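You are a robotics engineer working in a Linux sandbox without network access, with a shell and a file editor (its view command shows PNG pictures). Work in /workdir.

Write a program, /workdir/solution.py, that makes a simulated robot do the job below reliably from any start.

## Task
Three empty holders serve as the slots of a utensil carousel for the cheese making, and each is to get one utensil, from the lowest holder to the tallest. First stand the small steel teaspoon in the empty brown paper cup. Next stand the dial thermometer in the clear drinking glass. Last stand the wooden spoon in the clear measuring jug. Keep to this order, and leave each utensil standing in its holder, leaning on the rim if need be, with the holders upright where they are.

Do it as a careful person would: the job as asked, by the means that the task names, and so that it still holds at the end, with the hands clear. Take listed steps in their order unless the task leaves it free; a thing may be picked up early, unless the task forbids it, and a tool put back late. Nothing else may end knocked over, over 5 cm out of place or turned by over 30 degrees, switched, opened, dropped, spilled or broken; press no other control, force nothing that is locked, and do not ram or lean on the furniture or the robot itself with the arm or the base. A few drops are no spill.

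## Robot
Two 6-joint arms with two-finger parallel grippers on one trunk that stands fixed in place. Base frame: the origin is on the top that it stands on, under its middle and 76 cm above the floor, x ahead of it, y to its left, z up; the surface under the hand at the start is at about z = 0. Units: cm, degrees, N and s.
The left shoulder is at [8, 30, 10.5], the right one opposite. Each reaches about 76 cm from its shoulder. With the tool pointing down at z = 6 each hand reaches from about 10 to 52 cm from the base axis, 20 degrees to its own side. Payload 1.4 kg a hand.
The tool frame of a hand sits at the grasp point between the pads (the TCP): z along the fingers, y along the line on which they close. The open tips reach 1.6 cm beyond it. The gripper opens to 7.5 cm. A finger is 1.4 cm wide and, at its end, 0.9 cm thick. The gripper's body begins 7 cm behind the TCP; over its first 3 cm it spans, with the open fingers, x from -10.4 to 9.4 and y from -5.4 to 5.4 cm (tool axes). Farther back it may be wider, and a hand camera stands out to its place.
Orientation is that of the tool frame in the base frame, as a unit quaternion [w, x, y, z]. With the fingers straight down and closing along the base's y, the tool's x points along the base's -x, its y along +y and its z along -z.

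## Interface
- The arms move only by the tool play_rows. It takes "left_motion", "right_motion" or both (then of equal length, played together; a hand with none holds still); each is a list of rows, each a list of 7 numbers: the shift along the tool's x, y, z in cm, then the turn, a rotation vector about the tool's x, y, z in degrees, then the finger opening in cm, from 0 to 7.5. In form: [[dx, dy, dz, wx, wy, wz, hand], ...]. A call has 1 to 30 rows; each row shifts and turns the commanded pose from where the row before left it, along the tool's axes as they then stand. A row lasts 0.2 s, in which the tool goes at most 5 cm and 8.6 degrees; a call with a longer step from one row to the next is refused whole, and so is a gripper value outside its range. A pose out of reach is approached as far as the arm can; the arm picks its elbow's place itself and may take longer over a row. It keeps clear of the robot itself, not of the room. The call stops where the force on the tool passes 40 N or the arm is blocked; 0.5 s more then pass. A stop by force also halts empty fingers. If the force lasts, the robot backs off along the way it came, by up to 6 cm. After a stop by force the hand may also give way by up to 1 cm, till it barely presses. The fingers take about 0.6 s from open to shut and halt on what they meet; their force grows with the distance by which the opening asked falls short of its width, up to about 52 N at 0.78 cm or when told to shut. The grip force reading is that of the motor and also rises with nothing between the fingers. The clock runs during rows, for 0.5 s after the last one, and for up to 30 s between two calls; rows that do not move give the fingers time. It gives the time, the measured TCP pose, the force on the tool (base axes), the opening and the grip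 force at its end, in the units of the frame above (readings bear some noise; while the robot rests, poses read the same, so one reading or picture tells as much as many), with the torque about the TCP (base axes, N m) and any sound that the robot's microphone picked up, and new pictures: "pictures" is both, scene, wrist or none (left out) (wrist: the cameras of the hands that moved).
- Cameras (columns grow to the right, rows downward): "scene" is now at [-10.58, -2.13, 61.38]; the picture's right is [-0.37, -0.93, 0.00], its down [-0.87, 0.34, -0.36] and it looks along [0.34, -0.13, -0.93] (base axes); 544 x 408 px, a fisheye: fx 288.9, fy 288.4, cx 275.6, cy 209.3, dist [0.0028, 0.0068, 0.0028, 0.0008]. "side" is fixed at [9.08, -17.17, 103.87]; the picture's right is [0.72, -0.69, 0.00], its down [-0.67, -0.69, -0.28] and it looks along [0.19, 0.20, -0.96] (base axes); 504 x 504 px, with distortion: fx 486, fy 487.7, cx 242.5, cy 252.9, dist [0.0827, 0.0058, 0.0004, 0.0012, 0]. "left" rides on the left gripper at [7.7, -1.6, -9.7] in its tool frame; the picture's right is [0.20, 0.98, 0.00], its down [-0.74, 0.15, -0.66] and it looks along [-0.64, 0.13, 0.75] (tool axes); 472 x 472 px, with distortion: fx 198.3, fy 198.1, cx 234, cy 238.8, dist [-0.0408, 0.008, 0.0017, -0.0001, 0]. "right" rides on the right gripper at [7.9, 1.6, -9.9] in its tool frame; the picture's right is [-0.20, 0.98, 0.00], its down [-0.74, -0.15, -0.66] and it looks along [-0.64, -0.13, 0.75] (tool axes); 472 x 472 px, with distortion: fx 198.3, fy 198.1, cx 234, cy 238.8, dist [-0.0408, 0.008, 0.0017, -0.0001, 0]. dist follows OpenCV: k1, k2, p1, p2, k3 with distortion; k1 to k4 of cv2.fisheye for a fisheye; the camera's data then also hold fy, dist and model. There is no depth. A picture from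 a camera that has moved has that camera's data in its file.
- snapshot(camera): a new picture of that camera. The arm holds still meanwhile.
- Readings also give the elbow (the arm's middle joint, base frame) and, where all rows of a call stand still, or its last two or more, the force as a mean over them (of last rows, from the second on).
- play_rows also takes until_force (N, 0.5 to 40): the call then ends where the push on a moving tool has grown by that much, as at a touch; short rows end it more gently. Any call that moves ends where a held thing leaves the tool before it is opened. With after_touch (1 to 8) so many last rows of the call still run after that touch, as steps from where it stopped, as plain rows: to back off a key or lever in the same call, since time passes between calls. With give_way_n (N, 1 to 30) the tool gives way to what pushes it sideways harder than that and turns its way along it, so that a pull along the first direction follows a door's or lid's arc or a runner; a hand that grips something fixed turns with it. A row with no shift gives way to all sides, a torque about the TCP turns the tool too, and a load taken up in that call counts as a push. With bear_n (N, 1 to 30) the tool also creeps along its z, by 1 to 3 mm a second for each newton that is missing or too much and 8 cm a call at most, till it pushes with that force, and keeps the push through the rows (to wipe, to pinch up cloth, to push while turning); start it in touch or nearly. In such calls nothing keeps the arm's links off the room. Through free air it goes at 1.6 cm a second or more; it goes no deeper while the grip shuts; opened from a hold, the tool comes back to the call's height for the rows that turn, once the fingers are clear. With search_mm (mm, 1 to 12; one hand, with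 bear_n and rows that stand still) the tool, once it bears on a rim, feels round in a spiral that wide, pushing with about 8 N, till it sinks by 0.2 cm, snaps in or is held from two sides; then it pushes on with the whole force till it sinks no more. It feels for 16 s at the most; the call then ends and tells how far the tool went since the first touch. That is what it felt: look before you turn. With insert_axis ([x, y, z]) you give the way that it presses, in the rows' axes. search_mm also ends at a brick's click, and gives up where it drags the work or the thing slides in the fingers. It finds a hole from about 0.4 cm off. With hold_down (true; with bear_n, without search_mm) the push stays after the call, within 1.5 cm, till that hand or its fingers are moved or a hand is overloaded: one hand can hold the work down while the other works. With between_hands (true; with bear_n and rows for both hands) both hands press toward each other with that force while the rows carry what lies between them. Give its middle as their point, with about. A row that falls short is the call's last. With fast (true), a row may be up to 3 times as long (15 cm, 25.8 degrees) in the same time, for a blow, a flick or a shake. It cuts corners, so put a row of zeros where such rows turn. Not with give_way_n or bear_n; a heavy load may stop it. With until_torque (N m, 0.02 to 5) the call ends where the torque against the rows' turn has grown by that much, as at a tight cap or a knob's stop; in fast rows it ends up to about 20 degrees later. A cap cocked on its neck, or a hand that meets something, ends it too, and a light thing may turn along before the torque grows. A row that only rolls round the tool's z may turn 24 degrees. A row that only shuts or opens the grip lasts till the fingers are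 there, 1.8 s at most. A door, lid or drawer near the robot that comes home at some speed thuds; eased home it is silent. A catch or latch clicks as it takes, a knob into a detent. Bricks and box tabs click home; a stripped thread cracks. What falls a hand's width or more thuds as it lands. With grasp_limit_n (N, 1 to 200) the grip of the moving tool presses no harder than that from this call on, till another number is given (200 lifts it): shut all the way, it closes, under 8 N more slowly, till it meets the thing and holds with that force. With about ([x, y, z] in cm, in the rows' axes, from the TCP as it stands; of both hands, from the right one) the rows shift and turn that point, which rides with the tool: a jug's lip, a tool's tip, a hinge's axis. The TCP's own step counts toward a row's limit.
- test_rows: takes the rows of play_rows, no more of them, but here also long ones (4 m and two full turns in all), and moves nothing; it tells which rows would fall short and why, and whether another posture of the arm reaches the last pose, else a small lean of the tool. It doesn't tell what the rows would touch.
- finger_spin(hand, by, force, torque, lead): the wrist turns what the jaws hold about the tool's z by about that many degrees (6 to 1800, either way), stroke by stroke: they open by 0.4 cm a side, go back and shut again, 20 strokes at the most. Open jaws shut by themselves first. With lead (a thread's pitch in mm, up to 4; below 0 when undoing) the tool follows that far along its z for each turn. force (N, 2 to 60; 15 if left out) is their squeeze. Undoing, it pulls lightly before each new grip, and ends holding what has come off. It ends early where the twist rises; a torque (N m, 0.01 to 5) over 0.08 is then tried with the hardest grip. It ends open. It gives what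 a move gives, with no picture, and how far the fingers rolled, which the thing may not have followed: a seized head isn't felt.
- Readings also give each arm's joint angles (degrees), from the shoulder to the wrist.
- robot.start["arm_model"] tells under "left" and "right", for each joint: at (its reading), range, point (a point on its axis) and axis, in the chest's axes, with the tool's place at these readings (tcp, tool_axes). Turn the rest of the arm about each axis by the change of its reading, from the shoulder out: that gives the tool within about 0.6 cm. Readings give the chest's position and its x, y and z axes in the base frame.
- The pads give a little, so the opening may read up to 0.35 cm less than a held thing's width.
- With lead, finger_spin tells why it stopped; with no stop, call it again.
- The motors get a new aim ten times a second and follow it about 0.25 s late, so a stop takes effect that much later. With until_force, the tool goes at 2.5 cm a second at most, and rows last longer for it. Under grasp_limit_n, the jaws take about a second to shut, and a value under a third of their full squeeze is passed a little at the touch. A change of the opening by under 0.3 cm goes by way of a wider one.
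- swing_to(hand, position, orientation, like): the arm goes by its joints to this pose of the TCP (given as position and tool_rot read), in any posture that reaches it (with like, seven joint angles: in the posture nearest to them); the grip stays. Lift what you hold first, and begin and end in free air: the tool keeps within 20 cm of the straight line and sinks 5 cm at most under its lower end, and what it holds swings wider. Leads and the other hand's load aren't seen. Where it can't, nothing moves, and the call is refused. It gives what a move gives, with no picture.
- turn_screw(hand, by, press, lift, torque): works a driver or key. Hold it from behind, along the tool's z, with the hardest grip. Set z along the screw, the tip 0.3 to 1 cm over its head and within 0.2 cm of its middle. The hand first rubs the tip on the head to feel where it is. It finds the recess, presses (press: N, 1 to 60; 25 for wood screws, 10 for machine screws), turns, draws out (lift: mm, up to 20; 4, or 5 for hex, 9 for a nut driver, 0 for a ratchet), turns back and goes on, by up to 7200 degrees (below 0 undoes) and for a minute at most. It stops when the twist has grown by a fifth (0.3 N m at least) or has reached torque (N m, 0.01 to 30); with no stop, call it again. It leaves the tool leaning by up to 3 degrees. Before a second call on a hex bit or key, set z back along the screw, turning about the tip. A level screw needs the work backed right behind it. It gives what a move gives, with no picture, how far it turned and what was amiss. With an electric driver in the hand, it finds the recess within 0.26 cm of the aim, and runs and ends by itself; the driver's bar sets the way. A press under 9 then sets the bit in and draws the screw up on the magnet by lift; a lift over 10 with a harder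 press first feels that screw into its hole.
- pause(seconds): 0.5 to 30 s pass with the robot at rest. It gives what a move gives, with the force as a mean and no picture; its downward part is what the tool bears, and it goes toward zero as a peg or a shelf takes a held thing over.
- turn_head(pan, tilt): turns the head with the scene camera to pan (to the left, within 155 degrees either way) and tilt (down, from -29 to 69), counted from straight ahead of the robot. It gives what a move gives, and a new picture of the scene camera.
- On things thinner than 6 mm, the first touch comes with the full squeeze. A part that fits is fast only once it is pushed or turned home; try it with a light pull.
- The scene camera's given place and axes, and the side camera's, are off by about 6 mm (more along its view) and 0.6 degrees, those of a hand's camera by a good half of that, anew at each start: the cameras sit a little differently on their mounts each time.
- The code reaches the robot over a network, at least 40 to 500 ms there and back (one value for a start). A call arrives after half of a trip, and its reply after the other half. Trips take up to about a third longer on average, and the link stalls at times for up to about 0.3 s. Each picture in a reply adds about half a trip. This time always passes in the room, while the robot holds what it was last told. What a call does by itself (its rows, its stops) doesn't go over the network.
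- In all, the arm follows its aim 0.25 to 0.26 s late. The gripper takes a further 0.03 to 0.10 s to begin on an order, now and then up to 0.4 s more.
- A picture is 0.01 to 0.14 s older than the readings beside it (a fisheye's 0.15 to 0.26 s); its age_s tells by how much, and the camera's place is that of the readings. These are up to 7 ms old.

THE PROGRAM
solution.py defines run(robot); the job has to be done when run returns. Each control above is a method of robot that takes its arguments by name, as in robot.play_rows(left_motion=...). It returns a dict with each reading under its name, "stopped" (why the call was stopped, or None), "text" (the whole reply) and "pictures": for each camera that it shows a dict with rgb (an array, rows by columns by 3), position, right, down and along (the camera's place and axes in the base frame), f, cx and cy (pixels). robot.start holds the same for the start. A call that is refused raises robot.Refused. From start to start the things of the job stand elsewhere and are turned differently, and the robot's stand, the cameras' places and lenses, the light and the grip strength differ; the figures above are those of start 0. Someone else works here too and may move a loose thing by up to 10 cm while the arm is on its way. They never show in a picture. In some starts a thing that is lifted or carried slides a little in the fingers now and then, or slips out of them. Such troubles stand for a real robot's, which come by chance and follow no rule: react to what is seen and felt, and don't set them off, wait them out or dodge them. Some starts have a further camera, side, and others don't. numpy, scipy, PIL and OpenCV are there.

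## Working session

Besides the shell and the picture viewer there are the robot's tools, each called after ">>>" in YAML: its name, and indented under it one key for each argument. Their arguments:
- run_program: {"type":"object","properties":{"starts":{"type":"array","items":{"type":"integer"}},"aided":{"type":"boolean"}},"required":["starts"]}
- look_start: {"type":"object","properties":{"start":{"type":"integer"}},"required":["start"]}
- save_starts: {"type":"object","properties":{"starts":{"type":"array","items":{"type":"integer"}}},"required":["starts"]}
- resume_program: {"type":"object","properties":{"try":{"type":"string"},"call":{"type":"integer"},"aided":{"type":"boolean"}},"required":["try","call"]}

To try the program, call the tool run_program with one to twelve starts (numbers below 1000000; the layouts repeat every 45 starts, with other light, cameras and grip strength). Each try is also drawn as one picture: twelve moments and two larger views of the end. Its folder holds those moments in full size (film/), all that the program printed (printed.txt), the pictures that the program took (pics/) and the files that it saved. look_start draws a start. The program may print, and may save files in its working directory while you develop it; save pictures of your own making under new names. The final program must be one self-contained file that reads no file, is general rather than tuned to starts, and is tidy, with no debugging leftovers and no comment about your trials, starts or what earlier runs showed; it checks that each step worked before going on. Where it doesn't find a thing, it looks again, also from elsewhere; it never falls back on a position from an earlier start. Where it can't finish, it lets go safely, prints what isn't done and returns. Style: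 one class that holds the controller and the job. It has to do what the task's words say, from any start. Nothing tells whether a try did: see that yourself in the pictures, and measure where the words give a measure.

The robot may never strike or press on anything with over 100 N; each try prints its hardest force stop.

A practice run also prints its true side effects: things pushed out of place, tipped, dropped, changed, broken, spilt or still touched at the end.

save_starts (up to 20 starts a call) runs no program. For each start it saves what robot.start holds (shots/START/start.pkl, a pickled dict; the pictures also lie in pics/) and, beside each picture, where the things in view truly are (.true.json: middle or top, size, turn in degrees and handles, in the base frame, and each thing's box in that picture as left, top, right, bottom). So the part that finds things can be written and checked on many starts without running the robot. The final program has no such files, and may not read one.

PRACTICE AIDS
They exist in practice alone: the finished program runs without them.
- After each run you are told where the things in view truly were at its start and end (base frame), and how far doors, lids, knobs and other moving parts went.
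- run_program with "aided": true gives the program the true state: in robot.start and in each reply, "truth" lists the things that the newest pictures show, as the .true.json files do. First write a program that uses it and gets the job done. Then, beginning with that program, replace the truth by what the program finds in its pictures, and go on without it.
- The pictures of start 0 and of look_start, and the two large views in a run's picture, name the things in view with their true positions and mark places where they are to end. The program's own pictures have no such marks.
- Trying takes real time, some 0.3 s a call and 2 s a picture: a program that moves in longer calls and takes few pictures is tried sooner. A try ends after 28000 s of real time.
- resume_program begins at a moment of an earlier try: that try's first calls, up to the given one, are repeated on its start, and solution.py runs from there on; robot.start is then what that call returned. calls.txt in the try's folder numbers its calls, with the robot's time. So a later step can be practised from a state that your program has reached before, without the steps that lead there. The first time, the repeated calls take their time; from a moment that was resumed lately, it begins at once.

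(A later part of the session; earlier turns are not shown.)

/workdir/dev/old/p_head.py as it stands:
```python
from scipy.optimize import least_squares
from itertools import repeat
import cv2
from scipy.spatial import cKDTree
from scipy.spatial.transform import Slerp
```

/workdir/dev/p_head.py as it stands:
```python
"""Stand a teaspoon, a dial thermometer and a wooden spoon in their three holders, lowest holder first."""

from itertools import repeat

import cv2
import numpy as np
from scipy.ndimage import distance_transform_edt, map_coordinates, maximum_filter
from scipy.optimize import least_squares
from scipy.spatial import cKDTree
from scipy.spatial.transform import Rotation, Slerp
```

```bash
cd /workdir/dev; cat p_job.py
```

```text
PARK = np.array([4.0, -42, 100, 18, 0, 0])
HEAD_TILT = 55
PICK_TILTS = {1: (20, 10, 0, -12, -24), -1: (30, 20, 10, 0, -12)}
LIFTS = (17.0, 9.5, 4.0)
CRUISE_FLOOR = 13.0
RIM_CLEARANCE, RIM_SLACK, FLOOR_CLEARANCE = 4.0, 1.6, 0.4
ROLLS = (0, -20, 20, -45, 45, -70, 70, -100, 100)
REGRIP_COST = 3.0
FOUND = 0.68
ATTEMPTS = 16


class UtensilJob:
    """Finds the things, plans and moves both arms, and checks each step."""

    def __init__(self, robot):
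        self.robot = robot
        self.now = robot.start
        self.random = np.random.default_rng(0)
        self.opening = {hand: 7.5 for hand in HANDS}
        self.stand = ball_points(*stand_balls())
        self.mount = np.zeros(6)
        self.pan = 0.0
        self.view = None
        self.where = {}
        self.standing = {}
        self.clutter = np.full((1, 1, 1), 20.0)
        self.held = None
        self.misses = []

    # Readings

    def joints(self, hand):
        reading = np.array(self.now[hand + "_joint angles"])[[0, 1, 3, 4, 5, 6]]
        return (reading - [0, 0, 0, 0, 90, 0]) * SENSE[hand]

    def pose(self, hand):
        w, x, y, z = self.now[hand + "_tool_rot"]
        return np.array(self.now[hand + "_position"], float), Rotation.from_quat([x, y, z, w]).as_matrix()

    def carried(self, hand):
        """The balls of a hand, and of what it holds, in the tool's frame."""
        load = self.held[1:] if self.held and self.held[0] == hand else ()
        return carried_balls(hand, self.now[hand + "_grip_width"], *load)

    def holds(self, hand, name):
        thinnest, thickest = UTENSILS[name]["held"]
        return thinnest < self.now[hand + "_grip_width"] < thickest

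    # The room

    def surface(self, name):
        """Points on a thing where it was last seen."""
        if name in HOLDERS:
            return cone_points(self.where[name], HOLDERS[name])
        if name not in self.standing:
            return utensil_points(name, *lying(name, self.where[name]))
        end, axes = self.standing[name]
        return utensil_points(name, self.where[STEPS[name]] + end, axes)

    def things(self, without=None):
        """Points on the robot's stand and on the things of the job."""
        return np.vstack([self.stand] + [self.surface(name) for name in [*self.where, *self.standing] if name != without])

    def obstacles(self, hand, without=None):
        """A search tree over points on everything known that this hand has to keep clear of."""
        other = HANDS[1 - HANDS.index(hand)]
        arm = ball_points(*arm_balls(other, self.joints(other), self.carried(other)))
        return cKDTree(np.vstack([self.things(without), arm]))

    def clutter_gaps(self, centres, radii):
        return map_coordinates(self.clutter, np.moveaxis(centres - CLUTTER_CORNER, -1, 0), order=1, mode="nearest") - radii

    # Choice of grips and poses

    def rate(self, hand, poses, carried, tree, wanted, grounded=0):
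        """The cost of each candidate, given as a list of (positions, axes) that it has to pass."""
        solved = [inverse(hand, *pose) for pose in poses]
        spare = np.min([margin for _, margin in solved], 0)
        cost = np.where(spare > 1.5, (np.maximum(10 - spare, 0) / 6) ** 2, np.inf)
        crowding = np.zeros((2, len(cost)))
        wanted = np.r_[wanted, np.full(LINK_BALLS, 3.0)]
        for q, _ in solved:
            live = np.isfinite(cost)
            centres, radii = arm_balls(hand, q[live], carried)
            gaps = free_space(centres, radii, tree, grounded)
            cost[live] += np.where(gaps.min(-1) > 0.2, 0, np.inf)
            lacks = [(wanted - gaps).max(-1), (wanted - self.clutter_gaps(centres, radii))[:, :-SELF_LINKS].max(-1)]
            crowding[:, live] = np.maximum(crowding[:, live], lacks)
        return cost + crowding[0] ** 2 + 0.4 * crowding[1] ** 2

    def rate_picks(self, hand, name, grip, places, tree):
        position, tool = tool_pose(*lying(name, places), grip)
        carried = hand_balls(hand, UTENSILS[name]["opening"])
        wanted = np.where(np.arange(len(carried)) < TIP_BALLS, 1.8, 3.0)
        poses = [(position, tool)] + [raised(hand, position, tool, lift) for lift in LIFTS[::-1]]
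        return self.rate(hand, poses, carried, tree, wanted, TIP_BALLS + 4)

    def rate_leanings(self, name, azimuth):
        """The cost of a utensil coming to rest in the way of the others and of their holders."""
        holder = STEPS[name]
        end, axes = leaning(holder, azimuth, (HOLDERS[holder]["foot"] - 1) * np.exp(1j * np.radians(azimuth)))
        top = self.where[holder] + end - UTENSILS[name]["length"] * axes[..., 0]
        cost = np.zeros(len(top))
        for other in STEPS:
            if other != name and other in self.standing:
                cost += np.maximum(7 - cKDTree(self.surface(other)).query(top)[0], 0) ** 2 / 4
            elif other != name and top[0, 2] > CRUISE_FLOOR:
                spots = np.vstack([self.where[STEPS[other]], self.surface(other) if other in self.where else np.zeros((0, 3))])
                cost += np.maximum([16, 12] - np.c_[np.linalg.norm((top - spots[0])[:, :2], axis=1), cKDTree(spots[:, :2]).query(top[:, :2])[0]], 0) ** 2 @ [0.1, 0.04]
        return cost

    def best_insertion(self, hand, name, grip, tree):
        """The cost of the best way into a utensil's holder, the axes of the utensil, and its working end above and inside."""
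        spec, centre = HOLDERS[STEPS[name]], self.where[STEPS[name]]
        azimuths = np.arange(0, 360, 12.0)
        azimuth, lean, roll = np.reshape(np.meshgrid(azimuths, UTENSILS[name]["lean"], ROLLS, indexing="ij"), (3, -1))
        run = np.tan(np.radians(lean))[:, None]
        axes = utensil_frame(unit(run * heading(azimuth) - UP), roll)
        depth = spec["height"] - spec["floor"] - FLOOR_CLEARANCE
        inside = centre + (depth * run - spec["rim"] + RIM_SLACK) * heading(azimuth) + (spec["height"] - depth) * UP
        above = np.broadcast_to(centre + (spec["height"] + RIM_CLEARANCE) * UP, inside.shape)
        poses = [tool_pose(end, axes, grip) for end in (inside, (inside + above) / 2, above)]
        carried = carried_balls(hand, 1.5, name, grip)
        wanted = np.where(np.arange(len(carried)) < len(hand_balls(hand, 0)), 3.0, 0.8)
        cost = self.rate(hand, poses, carried, tree, wanted) + (roll / 70) ** 2
        cost += np.repeat(self.rate_leanings(name, azimuths), len(cost) // len(azimuths))
        live = np.isfinite(cost)
        arm = arm_balls(hand, inverse(hand, *poses[-1])[0][live], hand_balls(hand, 1.5))
        cost[live] += 3 * hidden_share(self.view["position"], np.vstack([cone_points(centre, spec, 6.0), above[:3]]), *arm)
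        best = np.argmin(cost)
        return cost[best], axes[best], above[best], inside[best]

    def free_places(self, name):
        """Places on the table with room for a utensil, and the cost of having little of it."""
        places = np.mgrid[12:45:4, -60:61:5, 0:360:30].reshape(3, -1).T.astype(float)
        end, axes = lying(name, places)
        balls = utensil_balls(name, 2.0)
        centres = end[:, None] + balls[:, :3] @ np.swapaxes(axes, 1, 2)
        gaps = cKDTree(self.things(name)).query(centres)[0] - balls[:, 3]
        room = np.minimum(gaps, self.clutter_gaps(centres, balls[:, 3])).min(1)
        return places[room > 2.0], 0.2 * np.maximum(6 - room[room > 2.0], 0)

    def choose(self, name):
        """The hand and grip for a utensil, and a place to lay it down first where no grip leads into the holder."""
        trees = {hand: self.obstacles(hand, name) for hand in HANDS}
        options = [(hand, grip_of(distance, tilt, side), cost + (min(tilt, 0) / 20) ** 2)
                   for hand in HANDS for distance, cost in UTENSILS[name]["grips"] for side in (1, -1) for tilt in PICK_TILTS[side]]
        here = self.where[name][None]
        pick = np.array([self.rate_picks(hand, name, grip, here, trees[hand])[0] for hand, grip, _ in options])
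        for missed, grip in self.misses:
            pick += [2.0 * (missed == name and abs(grip[0][0] - other[0][0]) < 1.2) for _, other, _ in options]
        setting = np.array([cost + self.best_insertion(hand, name, grip, trees[hand])[0] for hand, grip, cost in options])
        best = np.argmin(pick + setting)
        cost, choice = pick[best] + setting[best], (*options[best][:2], None)
        if cost > setting.min() + pick.min() + REGRIP_COST:
            places, tightness = self.free_places(name)
            useful = (setting < setting.min() + 1.5) | (pick < pick.min() + 1.5)
            there = np.array([self.rate_picks(hand, name, grip, places, trees[hand]) if use else np.full(len(places), np.inf)
                              for (hand, grip, _), use in zip(options, useful)])
            first = (pick + [0.3 * cost for _, _, cost in options])[:, None] + there
            total = first.min(0) + (there + setting[:, None]).min(0) + tightness + REGRIP_COST
            total += 0.01 * np.linalg.norm(places[:, :2] - here[:, :2], axis=1)
            best = np.argmin(total)
            if total[best] < cost:
                cost, choice = total[best], (*options[np.argmin(first[:, best])][:2], places[best])
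        self.note("choose", cost=cost, pick=pick.min(), setting=setting.min(), direct=(pick + setting).min())
        if not np.isfinite(cost):
            raise RuntimeError(f"no hand can bring the {name} into the {STEPS[name]}")
        return choice

    # Paths

    def route(self, hand, goal, climb):
        """A joint path to a goal whose free space grows by climb for each cm from either end; None if there is none."""
        carried, tree = self.carried(hand), self.obstacles(hand)
        ends = np.array([self.joints(hand), goal])

        def room(q):
            centres, radii = arm_balls(hand, q, carried)
            outer = np.arange(len(radii)) < len(radii) - SELF_LINKS
            loose = np.where(outer, [self.clutter_gaps(centres, radii), centres[..., 2] - radii - CRUISE_FLOOR], 9)
            return centres, np.concatenate([[free_space(centres, radii, tree)], loose if climb > 0 else loose[:0]])

        def line(a, b):
            return np.linspace(a, b, int(np.abs(b - a).max() / 2) + 2)

        def clear(a, b):
            q = line(a, b)
            centres, gaps = room(q)
            gone = np.linalg.norm(centres[:, None] - end_centres, axis=-1)
            needed = np.minimum((np.minimum(end_gaps, 3)[:, None] - 0.3 + climb * gone).min(2), 4.0)
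            wrist = forward(hand, q)[0][3] - FOOT[hand]
            return (gaps >= needed).all() and ((wrist * heading(q[:, 0])).sum(1) > NEAREST_WRIST).all()

        end_centres, end_gaps = room(ends)
        if clear(*ends):
            return line(*ends)
        low = np.maximum(ends.min(0) - [25, 45, 35, 45, 35, 45], LIMITS[:, 0] + 3)
        high = np.minimum(ends.max(0) + [25, 25, 35, 35, 35, 45], LIMITS[:, 1] - 3)
        branches = [[[ends[0]]], [[ends[1]]]]
        for attempt in range(1500):
            mine, theirs = branches[attempt % 2], branches[1 - attempt % 2]
            aim = self.random.uniform(low, high)
            near = min(mine, key=lambda path: np.linalg.norm(path[-1] - aim))
            step = near[-1] + (aim - near[-1]) * min(1, self.random.uniform(8, 50) / np.linalg.norm(aim - near[-1]))
            if clear(near[-1], step):
                mine.append(near + [step])
                meet = min(theirs, key=lambda path: np.linalg.norm(path[-1] - step))
                if clear(step, meet[-1]):
                    path = (mine[-1] + meet[::-1])[::-1 if attempt % 2 else 1]
                    break
        else:
            return None
        path = np.vstack([line(a, b)[:-1] for a, b in zip(path, path[1:])] + [ends[1:]])
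        for _ in range(60):
            i, j = np.sort(self.random.integers(len(path), size=2))
            if j - i > 3 and clear(path[i], path[j]):
                path = np.vstack([path[:i], line(path[i], path[j]), path[j + 1:]])
        return path

    # Motion

    def rows_along(self, hand, positions, tools, stride):
        """Rows that lead from the present pose through closely spaced poses, easing in and out."""
        here, axes = self.pose(hand)
        positions, tools = np.vstack([here, positions]), Rotation.from_matrix(np.vstack([axes[None], tools]))
        steps = np.maximum(np.linalg.norm(np.diff(positions, axis=0), axis=1),
                           np.degrees((tools[:-1].inv() * tools[1:]).magnitude()) / 1.72)
        along = np.r_[0, np.cumsum(steps + 1e-6)]
        count = int(np.ceil(along[-1] / stride)) + 1
        pace = np.minimum(np.minimum(np.arange(count), np.arange(count)[::-1]) + 1, 2)
        marks = np.minimum(np.r_[0, np.cumsum(pace)] / pace.sum() * along[-1], along[-1])
        positions = np.stack([np.interp(marks, along, column) for column in positions.T], 1)
        tools = Slerp(along, tools)(marks)
        shifts = tools[:-1].inv().apply(np.diff(positions, axis=0))
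        turns = (tools[:-1].inv() * tools[1:]).as_rotvec(degrees=True)
        return np.c_[shifts, turns, np.full(count, self.opening[hand])]

    def play(self, hand, rows, **options):
        """Play rows; tells whether they ran to their end."""
        for first in range(0, len(rows), 30):
            self.now = self.robot.play_rows(**{hand + "_motion": np.asarray(rows[first:first + 30]).tolist()}, **options)
            if self.held and not self.holds(*self.held[:2]):
                self.held = None
                return False
            if self.now["stopped"]:
                return False
        return True

    def slide(self, hand, position, tool, stride=2.0, **options):
        """Move the tool in a straight line."""
        return self.play(hand, self.rows_along(hand, position[None], tool[None], stride), **options)

    def travel(self, hand, goal):
        """Move the arm to a posture along a planned path."""
        for climb in (0.2, 0.05, 0.0):
            path = self.route(hand, goal, climb)
            if path is not None:
                centres, _, tools = forward(hand, path[1:])
                return self.play(hand, self.rows_along(hand, centres[-1], tools, 3.0 if self.held else 4.0))
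        raise RuntimeError(f"the {hand} arm has no clear way")

    def set_fingers(self, hand, opening, **options):
        self.opening[hand] = opening
        return self.play(hand, [[0, 0, 0, 0, 0, 0, opening]], **options)

    def rise(self, hand):
        """Lift a hand straight up, above the holders."""
        position, tool = self.pose(hand)
        return position[2] > LIFTS[0] or self.slide(hand, *raised(hand, position, tool, LIFTS[0] + 1.5 - position[2]))

    def park(self, hand, swing=0):
        """Fold an arm up and out of the head's view."""
        goal = (PARK + [swing, 0, 0, 0, 0, 0]) * [-SENSE[hand][0], 1, 1, 1, 1, 1]
        for _ in range(3):
            if np.abs(self.joints(hand) - goal).max() < 8 or self.travel(hand, goal):
                return
        raise RuntimeError(f"the {hand} arm is held up")

    def touch_down(self, hand, position, tool):
        """Lower the fingertips until they meet the table; tells whether that happened at the expected height."""
        if not self.slide(hand, position + 1.0 * UP, tool, 1.5):
            return False
        self.slide(hand, position - 1.5 * UP, tool, 0.3, until_force=7)
        return self.pose(hand)[0][2] < position[2] + 1.2

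    # Looking

    def view_of(self, picture, hands=HANDS):
        balls = [stand_balls()] + [arm_balls(hand, self.joints(hand), hand_balls(hand, self.now[hand + "_grip_width"])) for hand in hands]
        return study(picture, *(np.concatenate(part) for part in zip(*balls)))

    def look(self, hand="left", pictures="scene"):
        """Take new pictures with the robot at rest; gives the head's view."""
        self.set_fingers(hand, self.opening[hand], pictures=pictures)
        return self.view_of(remounted(self.now["pictures"]["scene"], self.mount))

    def wrist_view(self, hand):
        """The hand's last picture, at about the scale at which the head sees the table."""
        picture = self.now["pictures"][hand]
        position, tool = self.pose(hand)
        balls = hand_balls(hand, self.now[hand + "_grip_width"])[:-len(CAMERA)]
        picture = shrunk(picture, min(1.0, 5.5 * picture["position"][2] / picture["f"]))
        return study(picture, position + balls[:, :3] @ tool.T, balls[:, 3])

    def turn_head(self, pan):
        self.now = self.robot.turn_head(pan=float(pan), tilt=HEAD_TILT)

    def other_views(self):
        """Views from elsewhere, for things that the head's usual view doesn't show."""
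        for pan in (30, -20):
            self.turn_head(self.pan + pan)
            yield self.look()
        self.turn_head(self.pan)
        for swing in (30, -25):
            for hand in HANDS:
                self.park(hand, swing)
            yield self.look()
        if "side" in self.robot.start["pictures"]:
            yield self.view_of(self.robot.snapshot(camera="side")["pictures"]["side"])

    def find(self, view, name):
        """Where a view shows a thing, or None."""
        score, place = refine(view, name, self.where[name]) if name in self.where else (0, None)
        if score < FOUND + 0.1:
            score, place = locate(view, name)
        self.note("find", name=name, score=score, place=place)
        return place if score > FOUND else None

    def survey(self):
        """Park the arms and find the holders, the utensils that lie on the table, and what else is in the way."""
        for hand in HANDS:
            self.park(hand)
        self.view = self.look()
        names = [name for name in [*HOLDERS, *UTENSILS] if not (self.held and name == self.held[1])]
        places = {name: self.find(self.view, name) for name in names}
        for name in list(self.standing):
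            if places[name] is not None:
                del self.standing[name]
        missing = [name for name in names if places[name] is None and name not in self.standing]
        if missing:
            for view in self.other_views():
                places.update({name: self.find(view, name) for name in missing})
                missing = [name for name in missing if places[name] is None]
                if not missing:
                    break
            self.turn_head(self.pan)
            for hand in HANDS:
                self.park(hand)
            self.view = self.look()
        self.where = {name: place for name, place in places.items() if place is not None}
        lost = [name for name in missing if name in HOLDERS]
        if lost:
            raise RuntimeError(f"the {lost[0]} is nowhere to be seen")
        known = [self.surface(name) for name in [*self.where, *self.standing]]
        self.clutter = clutter_distances(self.view, known, possible_handles(self.view, self.where["measuring jug"]))

    def disturbed(self, view, names):
        """Whether one of these things has been moved since the last survey."""
        views = in_common(self.view, view)
        shifts = [shift_of(*views, name, self.where[name]) for name in names]
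        self.note("shifts", names=names, shifts=shifts)
        return max(shifts) > 0.45

    def line_up(self, hand, name, place, grip):
        """A lying utensil's place as the hand's camera has it, shifted only across its length; None if it is gone."""
        score, seen = match_utensil(self.wrist_view(hand), name, around(place, 3.0), place[2] + np.arange(-10, 10.1), 0.15, 0.0)
        reach = UTENSILS[name]["length"] / 2 + grip[0][0]
        spot, across = place + reach * heading(place[2]), heading(seen[2] + 90)
        spot += across * ((seen - spot) @ across)
        self.note("line_up", score=score, seen=seen, place=place)
        return np.r_[(spot - reach * heading(seen[2]))[:2], seen[2]] if score > 0.3 else None

    def seen_grip(self, view):
        """The grip on the held utensil, corrected by how the head sees it hang."""
        hand, name, grip = self.held
        position, tool = self.pose(hand)
        count = 4000
        turns = Rotation.from_rotvec(self.random.normal(0, (0, 3.0, 2.0), (count, 3)), degrees=True).as_matrix()
        offsets = grip[0] + np.c_[0.8 * self.random.standard_t(2, count), self.random.normal(0, 0.4, (count, 2))]
        axes = tool @ grip[1].T @ turns
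        evidence = rod_evidence(self.view, view, name, position - (axes @ offsets[..., None])[..., 0], axes)
        weights = np.exp((evidence - evidence.max()) / 0.1)
        weights /= weights.sum()
        self.note("seen_grip", evidence=evidence.max(), slide=weights @ offsets - grip[0], turn=Rotation.from_matrix(turns).mean(weights).as_rotvec(degrees=True))
        if evidence.max() < 0.1 * UTENSILS[name]["length"]:
            return grip
        return weights @ offsets, Rotation.from_matrix(turns).mean(weights).as_matrix().T @ grip[1]

    def seen_standing(self, before, after, name, centre):
        """The pose in which a utensil shows in its holder after it was set in, or None."""
        holder, count = STEPS[name], 8000
        azimuth = self.random.uniform(0, 360, count)
        foothold = (HOLDERS[holder]["foot"] - 0.4) * np.sqrt(self.random.uniform(0, 1, count))
        foothold = foothold * np.exp(1j * np.radians(azimuth + self.random.normal(0, 40, count)))
        ends, axes = leaning(holder, azimuth, foothold)
        evidence = rod_evidence(before, after, name, centre + ends, axes)
        best = np.argmax(evidence)
        self.note("standing", name=name, evidence=evidence[best], end=centre + ends[best], axis=axes[best][:, 0])
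        return (ends[best], axes[best]) if evidence[best] > 0.1 * UTENSILS[name]["length"] else None

    # Steps

    def come_down(self, hand, name, place, grip):
        """Approach a place on the table in legs, looking before each; gives the place to touch down at, or None."""
        empty = self.held is None
        for lift in LIFTS:
            pose = raised(hand, *tool_pose(*lying(name, place), grip), lift)
            if not (self.travel(hand, inverse(hand, *pose)[0]) if lift == LIFTS[0] else self.slide(hand, *pose)):
                return None
            if self.disturbed(self.look(hand, "both"), [*HOLDERS, name] if empty else [*HOLDERS]):
                return None
            if empty and lift != LIFTS[0]:
                place = self.line_up(hand, name, place, grip)
                if place is None:
                    return None
        return place

    def pick_up(self, hand, name, grip):
        """Take a lying utensil and lift it; self.held tells whether that worked."""
        self.opening[hand] = UTENSILS[name]["opening"]
        place = self.come_down(hand, name, self.where[name], grip)
        if place is not None:
            position, tool = tool_pose(*lying(name, place), grip)
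            self.slide(hand, *raised(hand, position, tool, LIFTS[-1]))
            if self.touch_down(hand, position, tool) and not self.disturbed(self.look(hand), [name]):
                self.set_fingers(hand, 0.0)
                self.note("gripped", name=name, hand=hand, target=position)
                if self.holds(hand, name):
                    end, axes = lying(name, self.where.pop(name))
                    position, tool = self.pose(hand)
                    self.held = hand, name, ((position - end) @ axes, axes.T @ tool)
                    self.slide(hand, *raised(hand, position, tool, LIFTS[-1]), 1.5)
                else:
                    self.set_fingers(hand, UTENSILS[name]["opening"])
                    self.misses.append((name, grip))
        self.rise(hand)

    def lay_down(self, place=None):
        """Lay the held utensil at a place on the table, or else where that is easiest."""
        hand, name, grip = self.held
        if place is None:
            places, tightness = self.free_places(name)
            place = places[np.argmin(tightness + self.rate_picks(hand, name, grip, places, self.obstacles(hand)))]
        if self.come_down(hand, name, place, grip) is not None:
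            self.touch_down(hand, *tool_pose(*lying(name, place), grip))
            self.held = None
            self.set_fingers(hand, UTENSILS[name]["opening"])
        self.rise(hand)

    def set_in(self):
        """Stand the held utensil in its holder, unless the holder turns out to have been moved."""
        hand, name, grip = self.held
        cost, axes, above, inside = self.best_insertion(hand, name, grip, self.obstacles(hand))
        self.note("insertion", cost=cost, axes=axes, above=above, inside=inside)
        if not np.isfinite(cost):
            return self.lay_down()
        if not self.travel(hand, inverse(hand, *tool_pose(above, axes, grip))[0]):
            return
        for _ in range(2):
            view = self.look(hand)
            if not self.held or self.disturbed(view, [*HOLDERS]):
                return
            grip = self.seen_grip(view)
            self.held = hand, name, grip
            if not self.slide(hand, *tool_pose(above, axes, grip), 1.0):
                return
        arrived = self.slide(hand, *tool_pose(inside, axes, grip), 1.2)
        self.note("inside", name=name, hand=hand, target=tool_pose(inside, axes, grip)[0], end=inside, axes=axes)
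        if self.held and not arrived:
            self.slide(hand, *tool_pose(above, axes, grip))
            return
        self.held = None
        self.set_fingers(hand, 1.8)
        self.set_fingers(hand, 4.5)
        position, tool = self.pose(hand)
        self.slide(hand, position - 4 * tool[:, 2] + 1.0 * UP, tool)
        self.confirm(hand, name, np.degrees(np.arctan2(axes[1, 0], axes[0, 0])))

    def confirm(self, hand, name, azimuth):
        """Take the hand away and see whether the utensil has stayed in its holder."""
        holder = STEPS[name]
        self.standing[name] = leaning(holder, azimuth, (HOLDERS[holder]["foot"] - 1) * np.exp(1j * np.radians(azimuth)))
        self.park(hand)
        view = self.look()
        centre = self.find(view, holder)
        pose = self.seen_standing(self.view, view, name, self.where[holder] if centre is None else centre)
        if pose is None:
            del self.standing[name]
        else:
            self.standing[name] = pose

    def begin(self):
        """Clear the view, learn how the head's camera sits, and turn it to the middle of the holders."""
        for hand in HANDS:
            self.rise(hand)
            self.park(hand)
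        self.turn_head(0)
        self.look()
        self.mount = mount_error(self.now["pictures"]["scene"])
        self.survey()
        self.pan = 0.8 * np.degrees(np.arctan2(self.where["drinking glass"][1], 55))
        self.turn_head(self.pan)

    def work(self):
        self.begin()
        for _ in range(ATTEMPTS):
            self.survey()
            name = next((name for name in STEPS if name not in self.standing), None)
            if name is None:
                return
            if not self.held:
                if name not in self.where:
                    raise RuntimeError(f"the {name} is nowhere to be seen")
                hand, grip, place = self.choose(name)
                self.pick_up(hand, name, grip)
                if self.held and place is not None:
                    self.lay_down(place)
                    continue
            if self.held:
                self.set_in()
        raise RuntimeError("too many attempts have failed")

    def note(self, tag, **values):
        pass

    def run(self):
        try:
            self.work()
        except (RuntimeError, self.robot.Refused) as reason:
            print(f"Stopped: {reason}.")
            for name, holder in STEPS.items():
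                if name not in self.standing:
                    print(f"Not done: the {name} does not stand in the {holder}.")


def run(robot):
    UtensilJob(robot).run()
```

```bash
cd /workdir/dev; cat p_looks.py | cut -c1-200; cat p_see.py p_find.py p_hold.py p_cal.py p_dev.py p_exp.py
```

```text
# For the working end and the top end of a lying utensil: the height at which its outline is seen, and the weights
# of an edge there, a cooler inside, a yellower inside, a lighter inside and foreign tones around. A good match gives 1.
UTENSIL_LOOKS = {
    "teaspoon": [(1.2, 0.30, 0.14, -0.27, -0.10, -5.3), (0.8, 0.22, 0.16, -0.21, -0.46, -1.5)],
    "dial thermometer": [(0.7, 0.22, 0.60, -0.69, -0.34, -1.8), (1.15, 0.05, 0.25, -0.46, 0.0, -1.5)],
    "wooden spoon": [(1.0, 0.26, -0.25, 1.35, 0.5, -2.2), (0.6, 0.36, 0.0, 1.2, 0.25, -6.4)],
}
# For a holder: the weights of an edge and of a cooler inside at the far rim, the near rim, the sides and the foot,
# then those of the misfit of its tones in the mouth and on the wall.
HOLDER_LOOKS = {
    "paper cup": (0.16, -0.03, 0.24, -0.23, 0.12, 0.0, 0.16, -0.05, -0.45, -0.22),
    "drinking glass": (0.42, -0.05, 0.22, 0.26, 0.11, 0.16, 0.16, 0.25, -0.98, -1.19),
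    "measuring jug": (0.16, 0.12, 0.15, -0.16, 0.17, 0.31, 0.13, 0.1, -0.51, -0.63),
}

WORK_AREA = ((0, 64), (-62, 78))
CLUTTER_AREA, CLUTTER_HEIGHT = ((0, 80), (-80, 95)), 21
CLUTTER_CORNER = np.array([CLUTTER_AREA[0][0], CLUTTER_AREA[1][0], 0.5])
MOUNT_SPREAD = np.array([0.3, 0.3, 0.5, 0.35, 0.35, 0.35])
SOFTNESS = 0.7


def project(picture, points):
    """Pixel coordinates of points in the base frame."""
    axes = np.float32([picture["right"], picture["down"], picture["along"]])
    local = (np.float32(points) - np.float32(picture["position"])) @ axes.T
    off_axis = np.hypot(local[..., 0], local[..., 1]) + 1e-6
    angle = np.arctan2(off_axis, local[..., 2])
    k = [float(value) for value in picture.get("dist", [0] * 5)]
    if picture.get("model") != "fisheye":
        angle, k = np.tan(np.minimum(angle, 1.2)), [k[0], k[1], k[4], 0.0]
    square = angle * angle
    scale = angle * (1 + square * (k[0] + square * (k[1] + square * (k[2] + square * k[3])))) / off_axis
    focus = np.float32([picture["f"], picture.get("fy", picture["f"])])
    return local[..., :2] * scale[..., None] * focus + np.float32([picture["cx"] - 0.5, picture["cy"] - 0.5])


def sample(image, pixels):
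    """An image's values at rows of pixel coordinates; zero outside of it."""
    return cv2.remap(image, np.ascontiguousarray(pixels), None, cv2.INTER_LINEAR)


def table_grid(window, step, height):
    """Points at one height over a window ((x from, x to), (y from, y to)), as rows and columns."""
    xs, ys = (np.arange(low, high, step) for low, high in window)
    return np.stack(np.broadcast_arrays(xs[:, None], ys, height), -1)


def around(place, reach):
    return [(value - reach, value + reach) for value in place[:2]]


def shrunk(picture, factor):
    lens = {key: factor * picture.get(key, picture["f"]) for key in ("f", "fy", "cx", "cy")}
    return dict(picture, rgb=cv2.resize(picture["rgb"], None, fx=factor, fy=factor, interpolation=cv2.INTER_AREA), **lens)


def blur(image, sigma):
    return cv2.GaussianBlur(image, (0, 0), sigma)


def slope(image):
    """An image's gradient as complex numbers."""
    return (cv2.Sobel(image, -1, 1, 0) + 1j * cv2.Sobel(image, -1, 0, 1)) / 8


def study(picture, centres, radii):
    """A picture together with the cues for finding things; the balls of the robot hide parts of it."""
    shown = cv2.erode(np.uint8(blur(picture["rgb"], 2).max(2) > 5), np.ones((7, 7)))
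    ahead = (centres - picture["position"]) @ picture["along"] > radii
    for pixels in project(picture, ball_points(centres[ahead], 1.08 * radii[ahead])).reshape(-1, 26, 2):
        cv2.fillConvexPoly(shown, cv2.convexHull(np.int32(np.round(pixels))), 0)
    logs = np.log(blur(np.float32(picture["rgb"]), SOFTNESS) + 8)
    warmth = logs[..., 0] - logs[..., 2]
    top = project(picture, table_grid(WORK_AREA, 1.0, 0.0))
    usual = np.percentile(sample(warmth, top)[sample(shown, top) > 0], 65)
    bare = np.float32(np.abs(warmth / usual - 1) < 0.3) * shown

    def over_table(image, reach):
        return image - (blur(image * bare, reach) + 1e-3 * np.median(image[bare > 0])) / (blur(bare, reach) + 1e-3)

    light, yellow = logs.mean(2), logs[..., 1] - (logs[..., 0] + logs[..., 2]) / 2
    tones = np.dstack([-over_table(warmth, 16) / usual, np.clip(10 * over_table(yellow, 10), -0.6, 0.6),
                       np.clip(over_table(light, 6), -0.5, 0.5)])
    shade, tint = slope(light) * SOFTNESS / 0.02, slope(warmth) * SOFTNESS / 0.014
    edge = (shade ** 2 + tint ** 2) / (blur(np.abs(shade) ** 2 + np.abs(tint) ** 2, 2.5 * SOFTNESS) + 1)
    tint = tint / np.sqrt(blur(np.abs(tint) ** 2, 2.5 * SOFTNESS) + 1)
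    lines = np.dstack([edge.real, edge.imag, tint.real, tint.imag])
    return dict(picture, shown=np.float32(shown), logs=logs,
                lines=np.float32(lines * shown[..., None]), tones=np.float32(tones * shown[..., None]))


def line_cues(view, starts, ends):
    """For short steps of an outline: how clearly an edge runs there, and how much cooler its left side is."""
    starts, ends = project(view, starts), project(view, ends)
    x, y = np.moveaxis(unit(ends - starts + 1e-6), -1, 0)
    cues = sample(view["lines"], (starts + ends) / 2)
    return (y * y - x * x) * cues[..., 0] - 2 * x * y * cues[..., 1], x * cues[..., 3] - y * cues[..., 2]


def in_common(before, after):
    """Two views from one place, each cut down to what both show."""
    shown = before["shown"] * after["shown"]
    return [dict(view, shown=shown, lines=view["lines"] * shown[..., None], tones=view["tones"] * shown[..., None])
            for view in (before, after)]


def utensil_pattern(name):
    """Samples of a lying utensil as complex numbers round its middle, for its working end and its top end.

    Each part has points on the outline, the outline's direction there, points inside and points around.
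    """
    spec = UTENSILS[name]
    along, half = np.transpose(spec["outline"])
    side = spec["length"] / 2 - along + 1j * half
    corners = np.r_[side, side[::-1].conj(), side[0]]
    run = np.r_[0, np.cumsum(np.abs(np.diff(corners)))]
    loop = np.interp(np.linspace(0, run[-1], 81), run, corners)
    outline, steps = (loop[1:] + loop[:-1]) / 2, np.diff(loop)
    balls = utensil_balls(name, spec["length"] / 16)
    inside = spec["length"] / 2 + balls[:, 0] + 1j * balls[:, 1]
    ends = np.outer((-1, 1), spec["length"] / 2 + np.array([1.2, 1.6, 2.0])).ravel()
    beside = np.r_[(outline - 1.4j * steps / np.abs(steps))[::2], ends]
    split = spec["length"] / 2 - spec["neck"]
    return [(outline[keep(outline.real, split)], np.degrees(np.angle(steps))[keep(outline.real, split)],
             inside[keep(inside.real, split)], beside[keep(beside.real, split)]) for keep in (np.greater, np.less)]


def match_utensil(view, name, window, yaws, step, surround=1.0):
    """The score and the place (x, y, yaw) of the best match for a lying utensil within a window."""
    rim = int((UTENSILS[name]["length"] / 2 + 2.5) / step) + 1
    parts = []
    for (height, *weights), pattern in zip(UTENSIL_LOOKS[name], utensil_pattern(name)):
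        grid = table_grid(np.add(window, [-rim * step, rim * step]), step, height)
        edge, cooler = np.moveaxis([line_cues(view, grid - d, grid + d) for d in 0.1 * heading(np.arange(12) * 15)], 1, 0)
        cool, yellow, light = np.moveaxis(sample(view["tones"], project(view, grid)), -1, 0)
        parts.append((np.concatenate([weights[0] * edge + side * weights[1] * cooler for side in (1, -1)]),
                      weights[2] * yellow + weights[3] * light, weights[4] * np.clip(np.abs(cool) - 0.05, 0, 0.5), *pattern))
    grid = grid[rim:-rim, rim:-rim]

    def mean(points, layers):
        total = np.zeros(grid.shape[:2], np.float32)
        for cell, layer in zip(np.round(points / step) + rim * (1 + 1j), layers):
            total += layer[int(cell.real):, int(cell.imag):][:len(total), :total.shape[1]]
        return total / len(points)

    matches = []
    for yaw in yaws:
        spin = np.exp(1j * np.radians(yaw))
        total = sum(mean(outline * spin, (lines[k] for k in np.int32(np.round((angles + yaw) / 15)) % 24))
                    + mean(inside * spin, repeat(inner)) + surround * mean(beside * spin, repeat(outer))
                    for lines, inner, outer, outline, angles, inside, beside in parts)
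        matches.append((total.max(), *grid.reshape(-1, 3)[np.argmax(total), :2], yaw))
    score, *place = max(matches)
    return score, np.array(place)


def holder_pattern(spec):
    """Samples of a holder seen along +x: its outlines as polylines, then points in its mouth and on its wall."""
    def on_cone(angles, rise, part=1.0):
        rise = np.reshape(rise, (-1, 1))
        return part * (spec["foot"] + (spec["rim"] - spec["foot"]) * rise) * heading(angles) + spec["height"] * rise * UP

    down = np.linspace(0.9, 0.1, 7)
    outlines = [on_cone(np.linspace(-103, 103, 15), 1), on_cone(np.linspace(103, 257, 12), 1), on_cone(103, down),
                on_cone(np.linspace(103, 257, 10), 0), on_cone(257, down[::-1])]
    mouth = on_cone(np.arange(0, 360, 45), 1, 0.55)
    wall = on_cone(np.tile([135, 165, 195, 225], 3), np.repeat([0.2, 0.45, 0.7], 4))
    return outlines, mouth, wall


def holder_cues(view, spec, centres):
    """For each place of a holder: how well its outlines and its tones are met."""
    away = centres - view["position"]
    axes = turn(2, np.degrees(np.arctan2(away[:, 1], away[:, 0]))).transpose(0, 2, 1)
    outlines, mouth, wall = holder_pattern(spec)
    far, near, left, foot, right = (np.mean(line_cues(view, points[:, :-1], points[:, 1:]), -1)
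                                    for points in (centres[:, None] + outline @ axes for outline in outlines))
    misfit = [np.minimum(np.abs(sample(view["tones"], project(view, centres[:, None] + points @ axes))[..., 0] - tone), 0.5).mean(1)
              for points, tone in zip((mouth, wall), spec["tones"])]
    return np.vstack([far, near, (left + right) / 2, foot, misfit]).T


def holder_scores(view, name, grid):
    return np.array([holder_cues(view, HOLDERS[name], row) for row in grid]) @ HOLDER_LOOKS[name]


def match_holder(view, name, window, step):
    """The score and the place (x, y, 0) of the best match for a holder within a window."""
    grid = table_grid(window, step, 0.0)
    scores = holder_scores(view, name, grid)
    return scores.max(), grid.reshape(-1, 3)[np.argmax(scores)]


def refine(view, name, place):
    """The score and the place of the best match for a thing close to a place."""
    if name in UTENSILS:
        return match_utensil(view, name, around(place, 1.0), place[2] + np.arange(-4, 4.1, 0.5), 0.12)
    return match_holder(view, name, around(place, 1.0), 0.1)


def locate(view, name):
    """The score and the place of the best match for a thing in the whole work area."""
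    if name in UTENSILS:
        return refine(view, name, match_utensil(view, name, WORK_AREA, np.arange(0, 360, 3.0), 0.35)[1])
    return refine(view, name, match_holder(view, name, WORK_AREA, 0.4)[1])


def shift_of(before, after, name, place):
    """How strongly two views suggest that a thing has left its place, or has turned up near it."""
    if name in UTENSILS:
        return refine(before, name, place)[0] - refine(after, name, place)[0]
    grid = table_grid(around(place, 11.25), 0.45, 0.0)
    old, new = holder_scores(before, name, grid), holder_scores(after, name, grid)
    there = np.linalg.norm(grid - place, axis=-1) < 1.5
    return (old - maximum_filter(new, 5))[there].max() + (new - maximum_filter(old, 5)).max()


def possible_handles(view, centre):
    """Points on the jug's handle in all directions that the view leaves open. The handle shows as a pale bar."""
    yaws = np.arange(0, 360, 5.0)
    handles = jug_handle(centre, yaws)

    def coolness(shift):
        pixels = project(view, handles[:, 2:] + shift)
        return np.where(sample(view["shown"], pixels) > 0.99, sample(view["tones"], pixels)[..., 0], np.nan)

    bare = np.all([np.abs(coolness(out * heading(yaws)[:, None])) < 0.05 for out in (-0.5, 0, 0.5)], 0).any(1)
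    aside = 1.3 * unit(np.cross(centre - view["position"], UP))
    bar = np.nan_to_num(np.clip(coolness(0) - np.maximum(coolness(aside), coolness(-aside)), -0.1, 0.15)).mean(1)
    return handles[bar > 0.08 if bar.max() > 0.1 else ~bare].reshape(-1, 3)


def clutter_distances(view, known, extra):
    """Distances, on a grid of 1 cm, from whatever else may stand on the table, and from some extra points.

    A spot counts as taken for most of the way up to where the view shows bare table, or a known thing, behind it.
    """
    foreign = np.uint8(blur(np.abs(view["tones"][..., 0]), 1.2) > 0.1)
    foreign = cv2.morphologyEx(foreign, cv2.MORPH_CLOSE, np.ones((5, 5)))
    explained = np.zeros_like(foreign)
    for points in known:
        cv2.fillConvexPoly(explained, cv2.convexHull(np.int32(project(view, points))), 1)
    explained = cv2.dilate(explained, np.ones((7, 7)))
    foreign = cv2.morphologyEx(foreign * (1 - explained), cv2.MORPH_OPEN, np.ones((5, 5)))
    layers = [sample(foreign | (view["shown"] < min(z, 1)), project(view, table_grid(CLUTTER_AREA, 1.0, 1.4 * z + 0.5)))
              for z in range(CLUTTER_HEIGHT)]
    solid = np.pad(np.logical_and.accumulate(np.dstack(layers), 2), ((0, 0), (0, 0), (0, 12)))
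    solid[tuple(np.int32(np.round(extra - CLUTTER_CORNER)).T)] = True
    return distance_transform_edt(~solid) - 0.5


def rod_evidence(before, after, name, ends, axes):
    """For poses of a utensil: the length (cm) over which a new rod shows there, less that over which none does."""
    shown = cv2.erode(before["shown"] * after["shown"], np.ones((3, 3)))
    change = after["logs"] - before["logs"]
    change -= blur(change * shown[..., None], 8) / (blur(shown, 8)[..., None] + 1e-3)
    change = np.minimum(np.sqrt((change ** 2).mean(2)) / 0.15, 1)
    spec = UTENSILS[name]
    along = np.arange(0.2, spec["length"], 0.4)
    points = ends[:, None] - along[:, None] * axes[:, None, :, 0]
    aside = unit(np.cross(points - after["position"], axes[:, None, :, 0]))
    aside *= np.interp(along, *np.transpose(spec["outline"]))[:, None] + 0.6
    left, middle, right = (project(after, points + side * aside) for side in (-1, 0, 1))
    ridge = sample(change, middle) - (sample(change, left) + sample(change, right)) / 2 - 0.25
    return 0.4 * (ridge * sample(shown, middle)).sum(1)


def remounted(picture, error):
    """A picture whose camera is shifted (cm) and turned (degrees) about its own axes."""
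    axes = np.array([picture["right"], picture["down"], picture["along"]], float)
    right, down, along = Rotation.from_rotvec(error[3:], degrees=True).as_matrix().T @ axes
    return dict(picture, position=picture["position"] + error[:3] @ axes, right=right, down=down, along=along)


def mount_error(picture):
    """How the head's camera sits on its mount, told from the inner ends of the plates under the arms."""
    view = study(picture, np.zeros((0, 3)), np.zeros(0))
    shifts = table_grid(around((0, 0), 3.5), 0.08, 0.0).reshape(-1, 1, 3)
    corners = np.array([(3.4, 5.5, 0), (3.4, 9.4, 0), (2.8, 10, 0), (-2.8, 10, 0), (-3.4, 9.4, 0), (-3.4, 5.5, 0)])
    marks = []
    for foot in FOOT.values():
        outline = foot + [-0.1, 0, 0.5] - np.sign(foot[1]) * np.linspace(corners[:-1], corners[1:], 4, axis=1)
        starts, ends = outline[:, :-1].reshape(-1, 3), outline[:, 1:].reshape(-1, 3)
        fit = np.sum(line_cues(view, shifts + starts, shifts + ends), 0).mean(1)
        if fit.max() > 1.2:
            marks.append((outline[2].mean(0), project(view, outline[2].mean(0) + shifts[np.argmax(fit), 0])))

    def misfit(error):
        misses = [(project(remounted(view, error), mark) - pixel) / 0.3 for mark, pixel in marks]
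        return np.concatenate(misses + [error / MOUNT_SPREAD])

    return least_squares(misfit, np.full(6, 0.1), diff_step=0.1).x


class Dev(UtensilJob):
    def __init__(self, robot):
        super().__init__(robot)
        self.log = []

    def note(self, tag, **values):
        self.log.append(dict(tag=tag, now={k: v for k, v in self.now.items() if k not in ("pictures", "text")}, held=self.held, **values))

    def play(self, hand, rows, **options):
        had = self.held
        ok = super().play(hand, rows, **options)
        if not ok and "until_force" not in options:
            print("STOP", self.now["clock"], self.now["stopped"], had and had[1], self.now[hand + "_grip_width"])
        return ok

    def look(self, hand="left", pictures="scene"):
        view = super().look(hand, pictures)
        import sys
        self.note("look", hand=hand, pictures=self.now["pictures"], caller=sys._getframe(1).f_code.co_name, mount=self.mount, where=dict(self.where))
        return view

    def slide(self, hand, position, tool, *a, **k):
        ok = super().slide(hand, position, tool, *a, **k)
        p, R = self.pose(hand)
        self.note("slide", miss=p - position, turn=Rotation.from_matrix(R @ tool.T).as_rotvec(degrees=True), force="until_force" in k, ok=ok)
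        return ok

    def disturbed(self, view, names):
        d = super().disturbed(view, names)
        if d: print("disturbed", self.now["clock"], [n[:4] for n in names], np.round(self.log[-1]["shifts"], 2))
        return d


def run(robot):
    import pickle, time
    job = Dev(robot)
    try:
        job.run()
    finally:
        print("clock", job.now["clock"], "cpu", round(time.process_time()))
        pickle.dump(job.log, open("log.pkl", "wb"))


class Exp(UtensilJob):
    def true(self, n):
        return next(t for t in self.now["truth"] if t["name"] == n)

    def state(self, hand, name, grip):
        t = self.true(name); p, R = self.pose(hand); A = R @ grip[1].T; L = UTENSILS[name]["length"]
        e = (np.array(t["centre"]) - (p - A @ grip[0] - A[:, 0] * L / 2)) @ A
        return f'{e[0]:.1f},{e[2]:.1f}' + ('' if self.now[hand + "_grip_force"] > 45 else f'(f{self.now[hand + "_grip_force"]:.0f} w{self.now[hand + "_grip_width"]})')

    def work(self):
        self.begin(); self.survey()
        for name, dists in (("teaspoon", (11.5, 11.5, 11.5, 9.5, 9.5, 7, 7)), ("wooden spoon", (23.5, 23.5, 16, 12.5))):
            for d in dists:
                self.survey()
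                t = self.true(name); self.where[name] = np.array([*t["centre"][:2], t["yaw"]], float)
                trees = {h: self.obstacles(h, name) for h in HANDS}
                opts = [(h, s, tl) for h in HANDS for s in (1, -1) for tl in PICK_TILTS[s]]
                c = [self.rate_picks(h, name, grip_of(d, tl, s), self.where[name][None], trees[h])[0] + self.random.uniform(0, 2) for h, s, tl in opts]
                hand, s, tl = opts[np.argmin(c)]; grip = grip_of(d, tl, s)
                self.opening[hand] = UTENSILS[name]["opening"]
                place = self.come_down(hand, name, self.where[name], grip)
                if place is None: self.rise(hand); continue
                position, tool = tool_pose(*lying(name, place), grip)
                self.touch_down(hand, position, tool); self.set_fingers(hand, 0.0)
                p, R = self.pose(hand); t = self.true(name); end, axes = lying(name, np.array([*t["centre"][:2], t["yaw"]], float))
                g = (p - end) @ axes, axes.T @ R
                o = f'{name[:4]} d{-g[0][0]:.1f} s{s} t{tl} w{self.now[hand + "_grip_width"]} roll{t.get("tilt")} :' + self.state(hand, name, g)
                for k in range(3):
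                    self.slide(hand, *raised(hand, p, R, 1.0 + 2 * k)); o += ' ' + self.state(hand, name, g)
                o += ' hold'
                for k in range(3):
                    self.set_fingers(hand, 0.0); o += ' ' + self.state(hand, name, g)
                print(o)
                self.touch_down(hand, p, R); self.set_fingers(hand, UTENSILS[name]["opening"]); self.rise(hand)


def run(robot):
    Exp(robot).run()
```

```bash
cd /workdir/dev; cat an.py an2.py data.py sheet.py; ls ../runs; ls ../runs/012*; ls ../runs/012_start102/* | head -60
```

```text
from data import *
np.set_printoptions(precision=1,suppress=True,linewidth=220)
def TT(e): return {t['name']:t for t in e['now'].get('truth',[])}
def ends(t):
    L=UTENSILS[t['name']]['length']; span=t['foot_top_z'][1]-t['foot_top_z'][0]
    s=np.clip((span-{'teaspoon':1.0,'dial thermometer':0.5,'wooden spoon':0.6}[t['name']])/L,0,1); d=np.r_[np.sqrt(1-s*s)*heading(t['yaw'])[:2],-s]
    return np.array(t['centre'])+d*L/2,d
def pose(now,h):
    w,x,y,z=now[h+'_tool_rot']; return np.array(now[h+'_position']),Rotation.from_quat([x,y,z,w]).as_matrix()
def load_log(r): return pickle.load(open(glob.glob(f'/workdir/runs/*{r}/log.pkl')[-1] if '_' in r else sorted(glob.glob(f'/workdir/runs/*_start{r}/log.pkl'))[-1],'rb'))
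if __name__=='__main__':
    L=load_log(sys.argv[1]); lo,hi=(float(a) for a in (sys.argv[2:4] or (0,1e9))); o=''
    for i,e in enumerate(L):
        now=e['now']; T=TT(e); tag=e['tag']
        if not lo<=now['clock']<=hi: continue
        if tag=='look':
            o+=f'\n{i} {now["clock"]:.0f} {e["caller"][:6]}'
            if e['held'] and e['held'][1] in T:
                h,n,g=e['held']; p,R=pose(now,h); A=R@g[1].T; tip,d=ends(T[n]); o+=f' w{now[h+"_grip_width"]} tiperr {(tip-(p-A@g[0]))@A}'
        elif tag=='find':
            n=e['name']; o+=f' {n[:3]} {e["score"]:.2f}'
            if e['score']>0.68 and n in T: o+=f'({np.linalg.norm((e["place"]-truth_place(T[n]))[:2]):.1f})'
        elif tag=='shifts': o+=' sh'+','.join('%.2f'%s for s in e['shifts'])
        elif tag=='line_up': d=e['seen']-e['place']; o+=f' lu {e["score"]:.2f} a{d@heading(e["place"][2]):.1f} l{d@heading(e["place"][2]+90):.1f} y{d[2]:.0f}'
        elif tag=='choose': o+=' | c%.1f (%.1f %.1f %.1f)'%(e['cost'],e['pick'],e['setting'],e['direct'])
        elif tag=='insertion': o+=' i%.1f'%e['cost']
        elif tag=='slide': o+=f' {"T" if e["force"] else "s"}{"" if e["ok"] else "!"}{np.linalg.norm(e["miss"]):.1f}/{np.linalg.norm(e["turn"]):.0f}'
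        elif tag=='gripped': h=e['hand']; o+=f' GRIP {h[0]} {e["name"][:4]} w{now[h+"_grip_width"]} d{now[h+"_position"]-e["target"]}'
        elif tag=='seen_grip': o+=f' sg {e["evidence"]:.1f} {e["slide"]} {e["turn"]}'
        elif tag=='inside': o+=f' IN d{now[e["hand"]+"_position"]-e["target"]}'
        elif tag=='standing':
            o+=f' STAND {e["evidence"]:.1f} az{np.degrees(np.arctan2(e["axis"][1],e["axis"][0])):.0f}'
            if e['name'] in T: t=T[e['name']]; o+=f'/{t["yaw"]} z{t["foot_top_z"]}'
    print(o)
from an import *
for r in sys.argv[1:]:
    L=load_log(r); g0=None; last=None; print('==',r)
    for i,e in enumerate(L):
        now=e['now']; T=TT(e)
        if not e['held']: g0=None; continue
        if now['clock']==last: continue
        last=now['clock']; h,n,g=e['held']
        if g0 is None: g0=g; print(n,h,'grip',g[0],'tilt %.0f side %.0f'%(np.degrees(np.arcsin(g[1][0,2])),np.sign(g[1][0,0])))
        if n not in T: continue
        p,R=pose(now,h); A=R@g0[1].T; t=T[n]; tip,d=ends(t); mid=np.array(t['centre'])
        pm=p-A@g0[0]-A[:,0]*UTENSILS[n]['length']/2
        print(f'   {now["clock"]:.0f} {e["tag"]:6s} w{now[h+"_grip_width"]} f{now[h+"_grip_force"]} tcpz {p[2]:.0f} miderr {(mid-pm)@A} pitch {np.degrees(np.arcsin(-d[2])):.0f}/{np.degrees(np.arcsin(-A[2,0])):.0f} yaw {t["yaw"]}/{np.degrees(np.arctan2(A[1,0],A[0,0])):.0f} tilt {t.get("tilt")}')
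from common import *
import cv2, time, sys
exec(''.join(open('/workdir/dev/'+f).read() for f in ['p_head.py','p_kin.py','p_model.py','p_looks.py','p_see.py','p_find.py','p_hold.py','p_cal.py']))
np.set_printoptions(precision=2,suppress=True,linewidth=200)
def joints(now,hand): return (np.array(now[hand+'_joint angles'])[[0,1,3,4,5,6]]-[0,0,0,0,90,0])*SENSE[hand]
def robot_balls(now):
    parts=[arm_balls(h,joints(now,h),hand_balls(h,now[h+'_grip_width'])) for h in HANDS]
    C=[p[0] for p in parts]; R=[p[1] for p in parts]
    c,r=stand_balls(); C.append(c); R.append(r)
    return np.vstack(C),np.concatenate(R)
def truth_place(t):
    p=np.array([*t['centre'][:2],t['yaw']],float)
    if t['name']=='measuring jug': p[:2]-=1.4*heading(t['yaw'])[:2]
    return p
def cases(kind='all'):
    if kind in('all','shots'):
        for s in sorted(int(x) for x in os.listdir('/workdir/shots')):
            d,T,A=load(s); yield f's{s}',d,T
    if kind in('all','logs'):
        for f in sorted(glob.glob('/workdir/runs/*/log.pkl')):
            if f.split('/')[3]<'007': continue
            for i,e in enumerate(pickle.load(open(f,'rb'))):
                if e['tag']=='survey' and 'truth' in e['scene']:
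                    yield f.split('/')[3][1:].replace('_start','_')+f'.{i}',e['scene'],{t['name']:t for t in e['scene']['truth']}
def mkview(now,cam='scene'): return study(now['pictures'][cam],*robot_balls(now))
import sys; sys.path.insert(0,'/workdir/dev')
from common import *
import cv2
def sheet(ims,cols,out,labels=None):
    h=max(i.shape[0] for i in ims); w=max(i.shape[1] for i in ims)
    rows=(len(ims)+cols-1)//cols
    S=np.zeros((rows*h,cols*w,3),np.uint8)
    for k,i in enumerate(ims):
        i=np.ascontiguousarray(i).copy()
        if i.ndim==2: i=np.dstack([i]*3)
        if labels: cv2.putText(i,str(labels[k]),(4,16),cv2.FONT_HERSHEY_SIMPLEX,0.55,(0,255,255),2)
        S[k//cols*h:k//cols*h+i.shape[0],k%cols*w:k%cols*w+i.shape[1]]=i
    cv2.imwrite(out,S[...,::-1])
if __name__=='__main__':
    cam=sys.argv[1]; ss=[int(a) for a in sys.argv[3:]]
    sheet([load(s)[0]['pictures'][cam]['rgb'] for s in ss],3,sys.argv[2],ss)
004_start0
005_start0
005_start3
006_start0
006_start3
007_start0
007_start3
008_start0
008_start1
008_start4
008_start5
008_start6
011_start100
011_start101
011_start102
012_start0
012_start102
012_start5
../runs/012_start0:
calls.txt
film
film.png
pics
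printed.txt
solution.py

../runs/012_start102:
calls.txt
film
film.png
pics
printed.txt
solution.py

../runs/012_start5:
calls.txt
film
film.png
pics
printed.txt
solution.py
../runs/012_start102/calls.txt
../runs/012_start102/film.png
../runs/012_start102/printed.txt
../runs/012_start102/solution.py

../runs/012_start102/film:
00_0s.png
01_32s.png
02_73s.png
03_124s.png
04_180s.png
05_236s.png
06_283s.png
07_318s.png
08_353s.png
09_402s.png
10_434s.png
11_470s.png

../runs/012_start102/pics:
000_left.json
000_left.png
000_right.json
000_right.png
000_scene.json
000_scene.png
000_side.json
000_side.png
007_scene.json
007_scene.png
008_scene.json
008_scene.png
009_scene.json
009_scene.png
010_scene.json
010_scene.png
011_scene.json
011_scene.png
012_scene.json
012_scene.png
015_right.json
015_right.png
015_scene.json
015_scene.png
017_right.json
017_right.png
017_scene.json
017_scene.png
019_right.json
019_right.png
019_scene.json
019_scene.png
038_scene.json
038_scene.png
041_right.json
041_right.png
041_scene.json
041_scene.png
043_right.json
043_right.png
```

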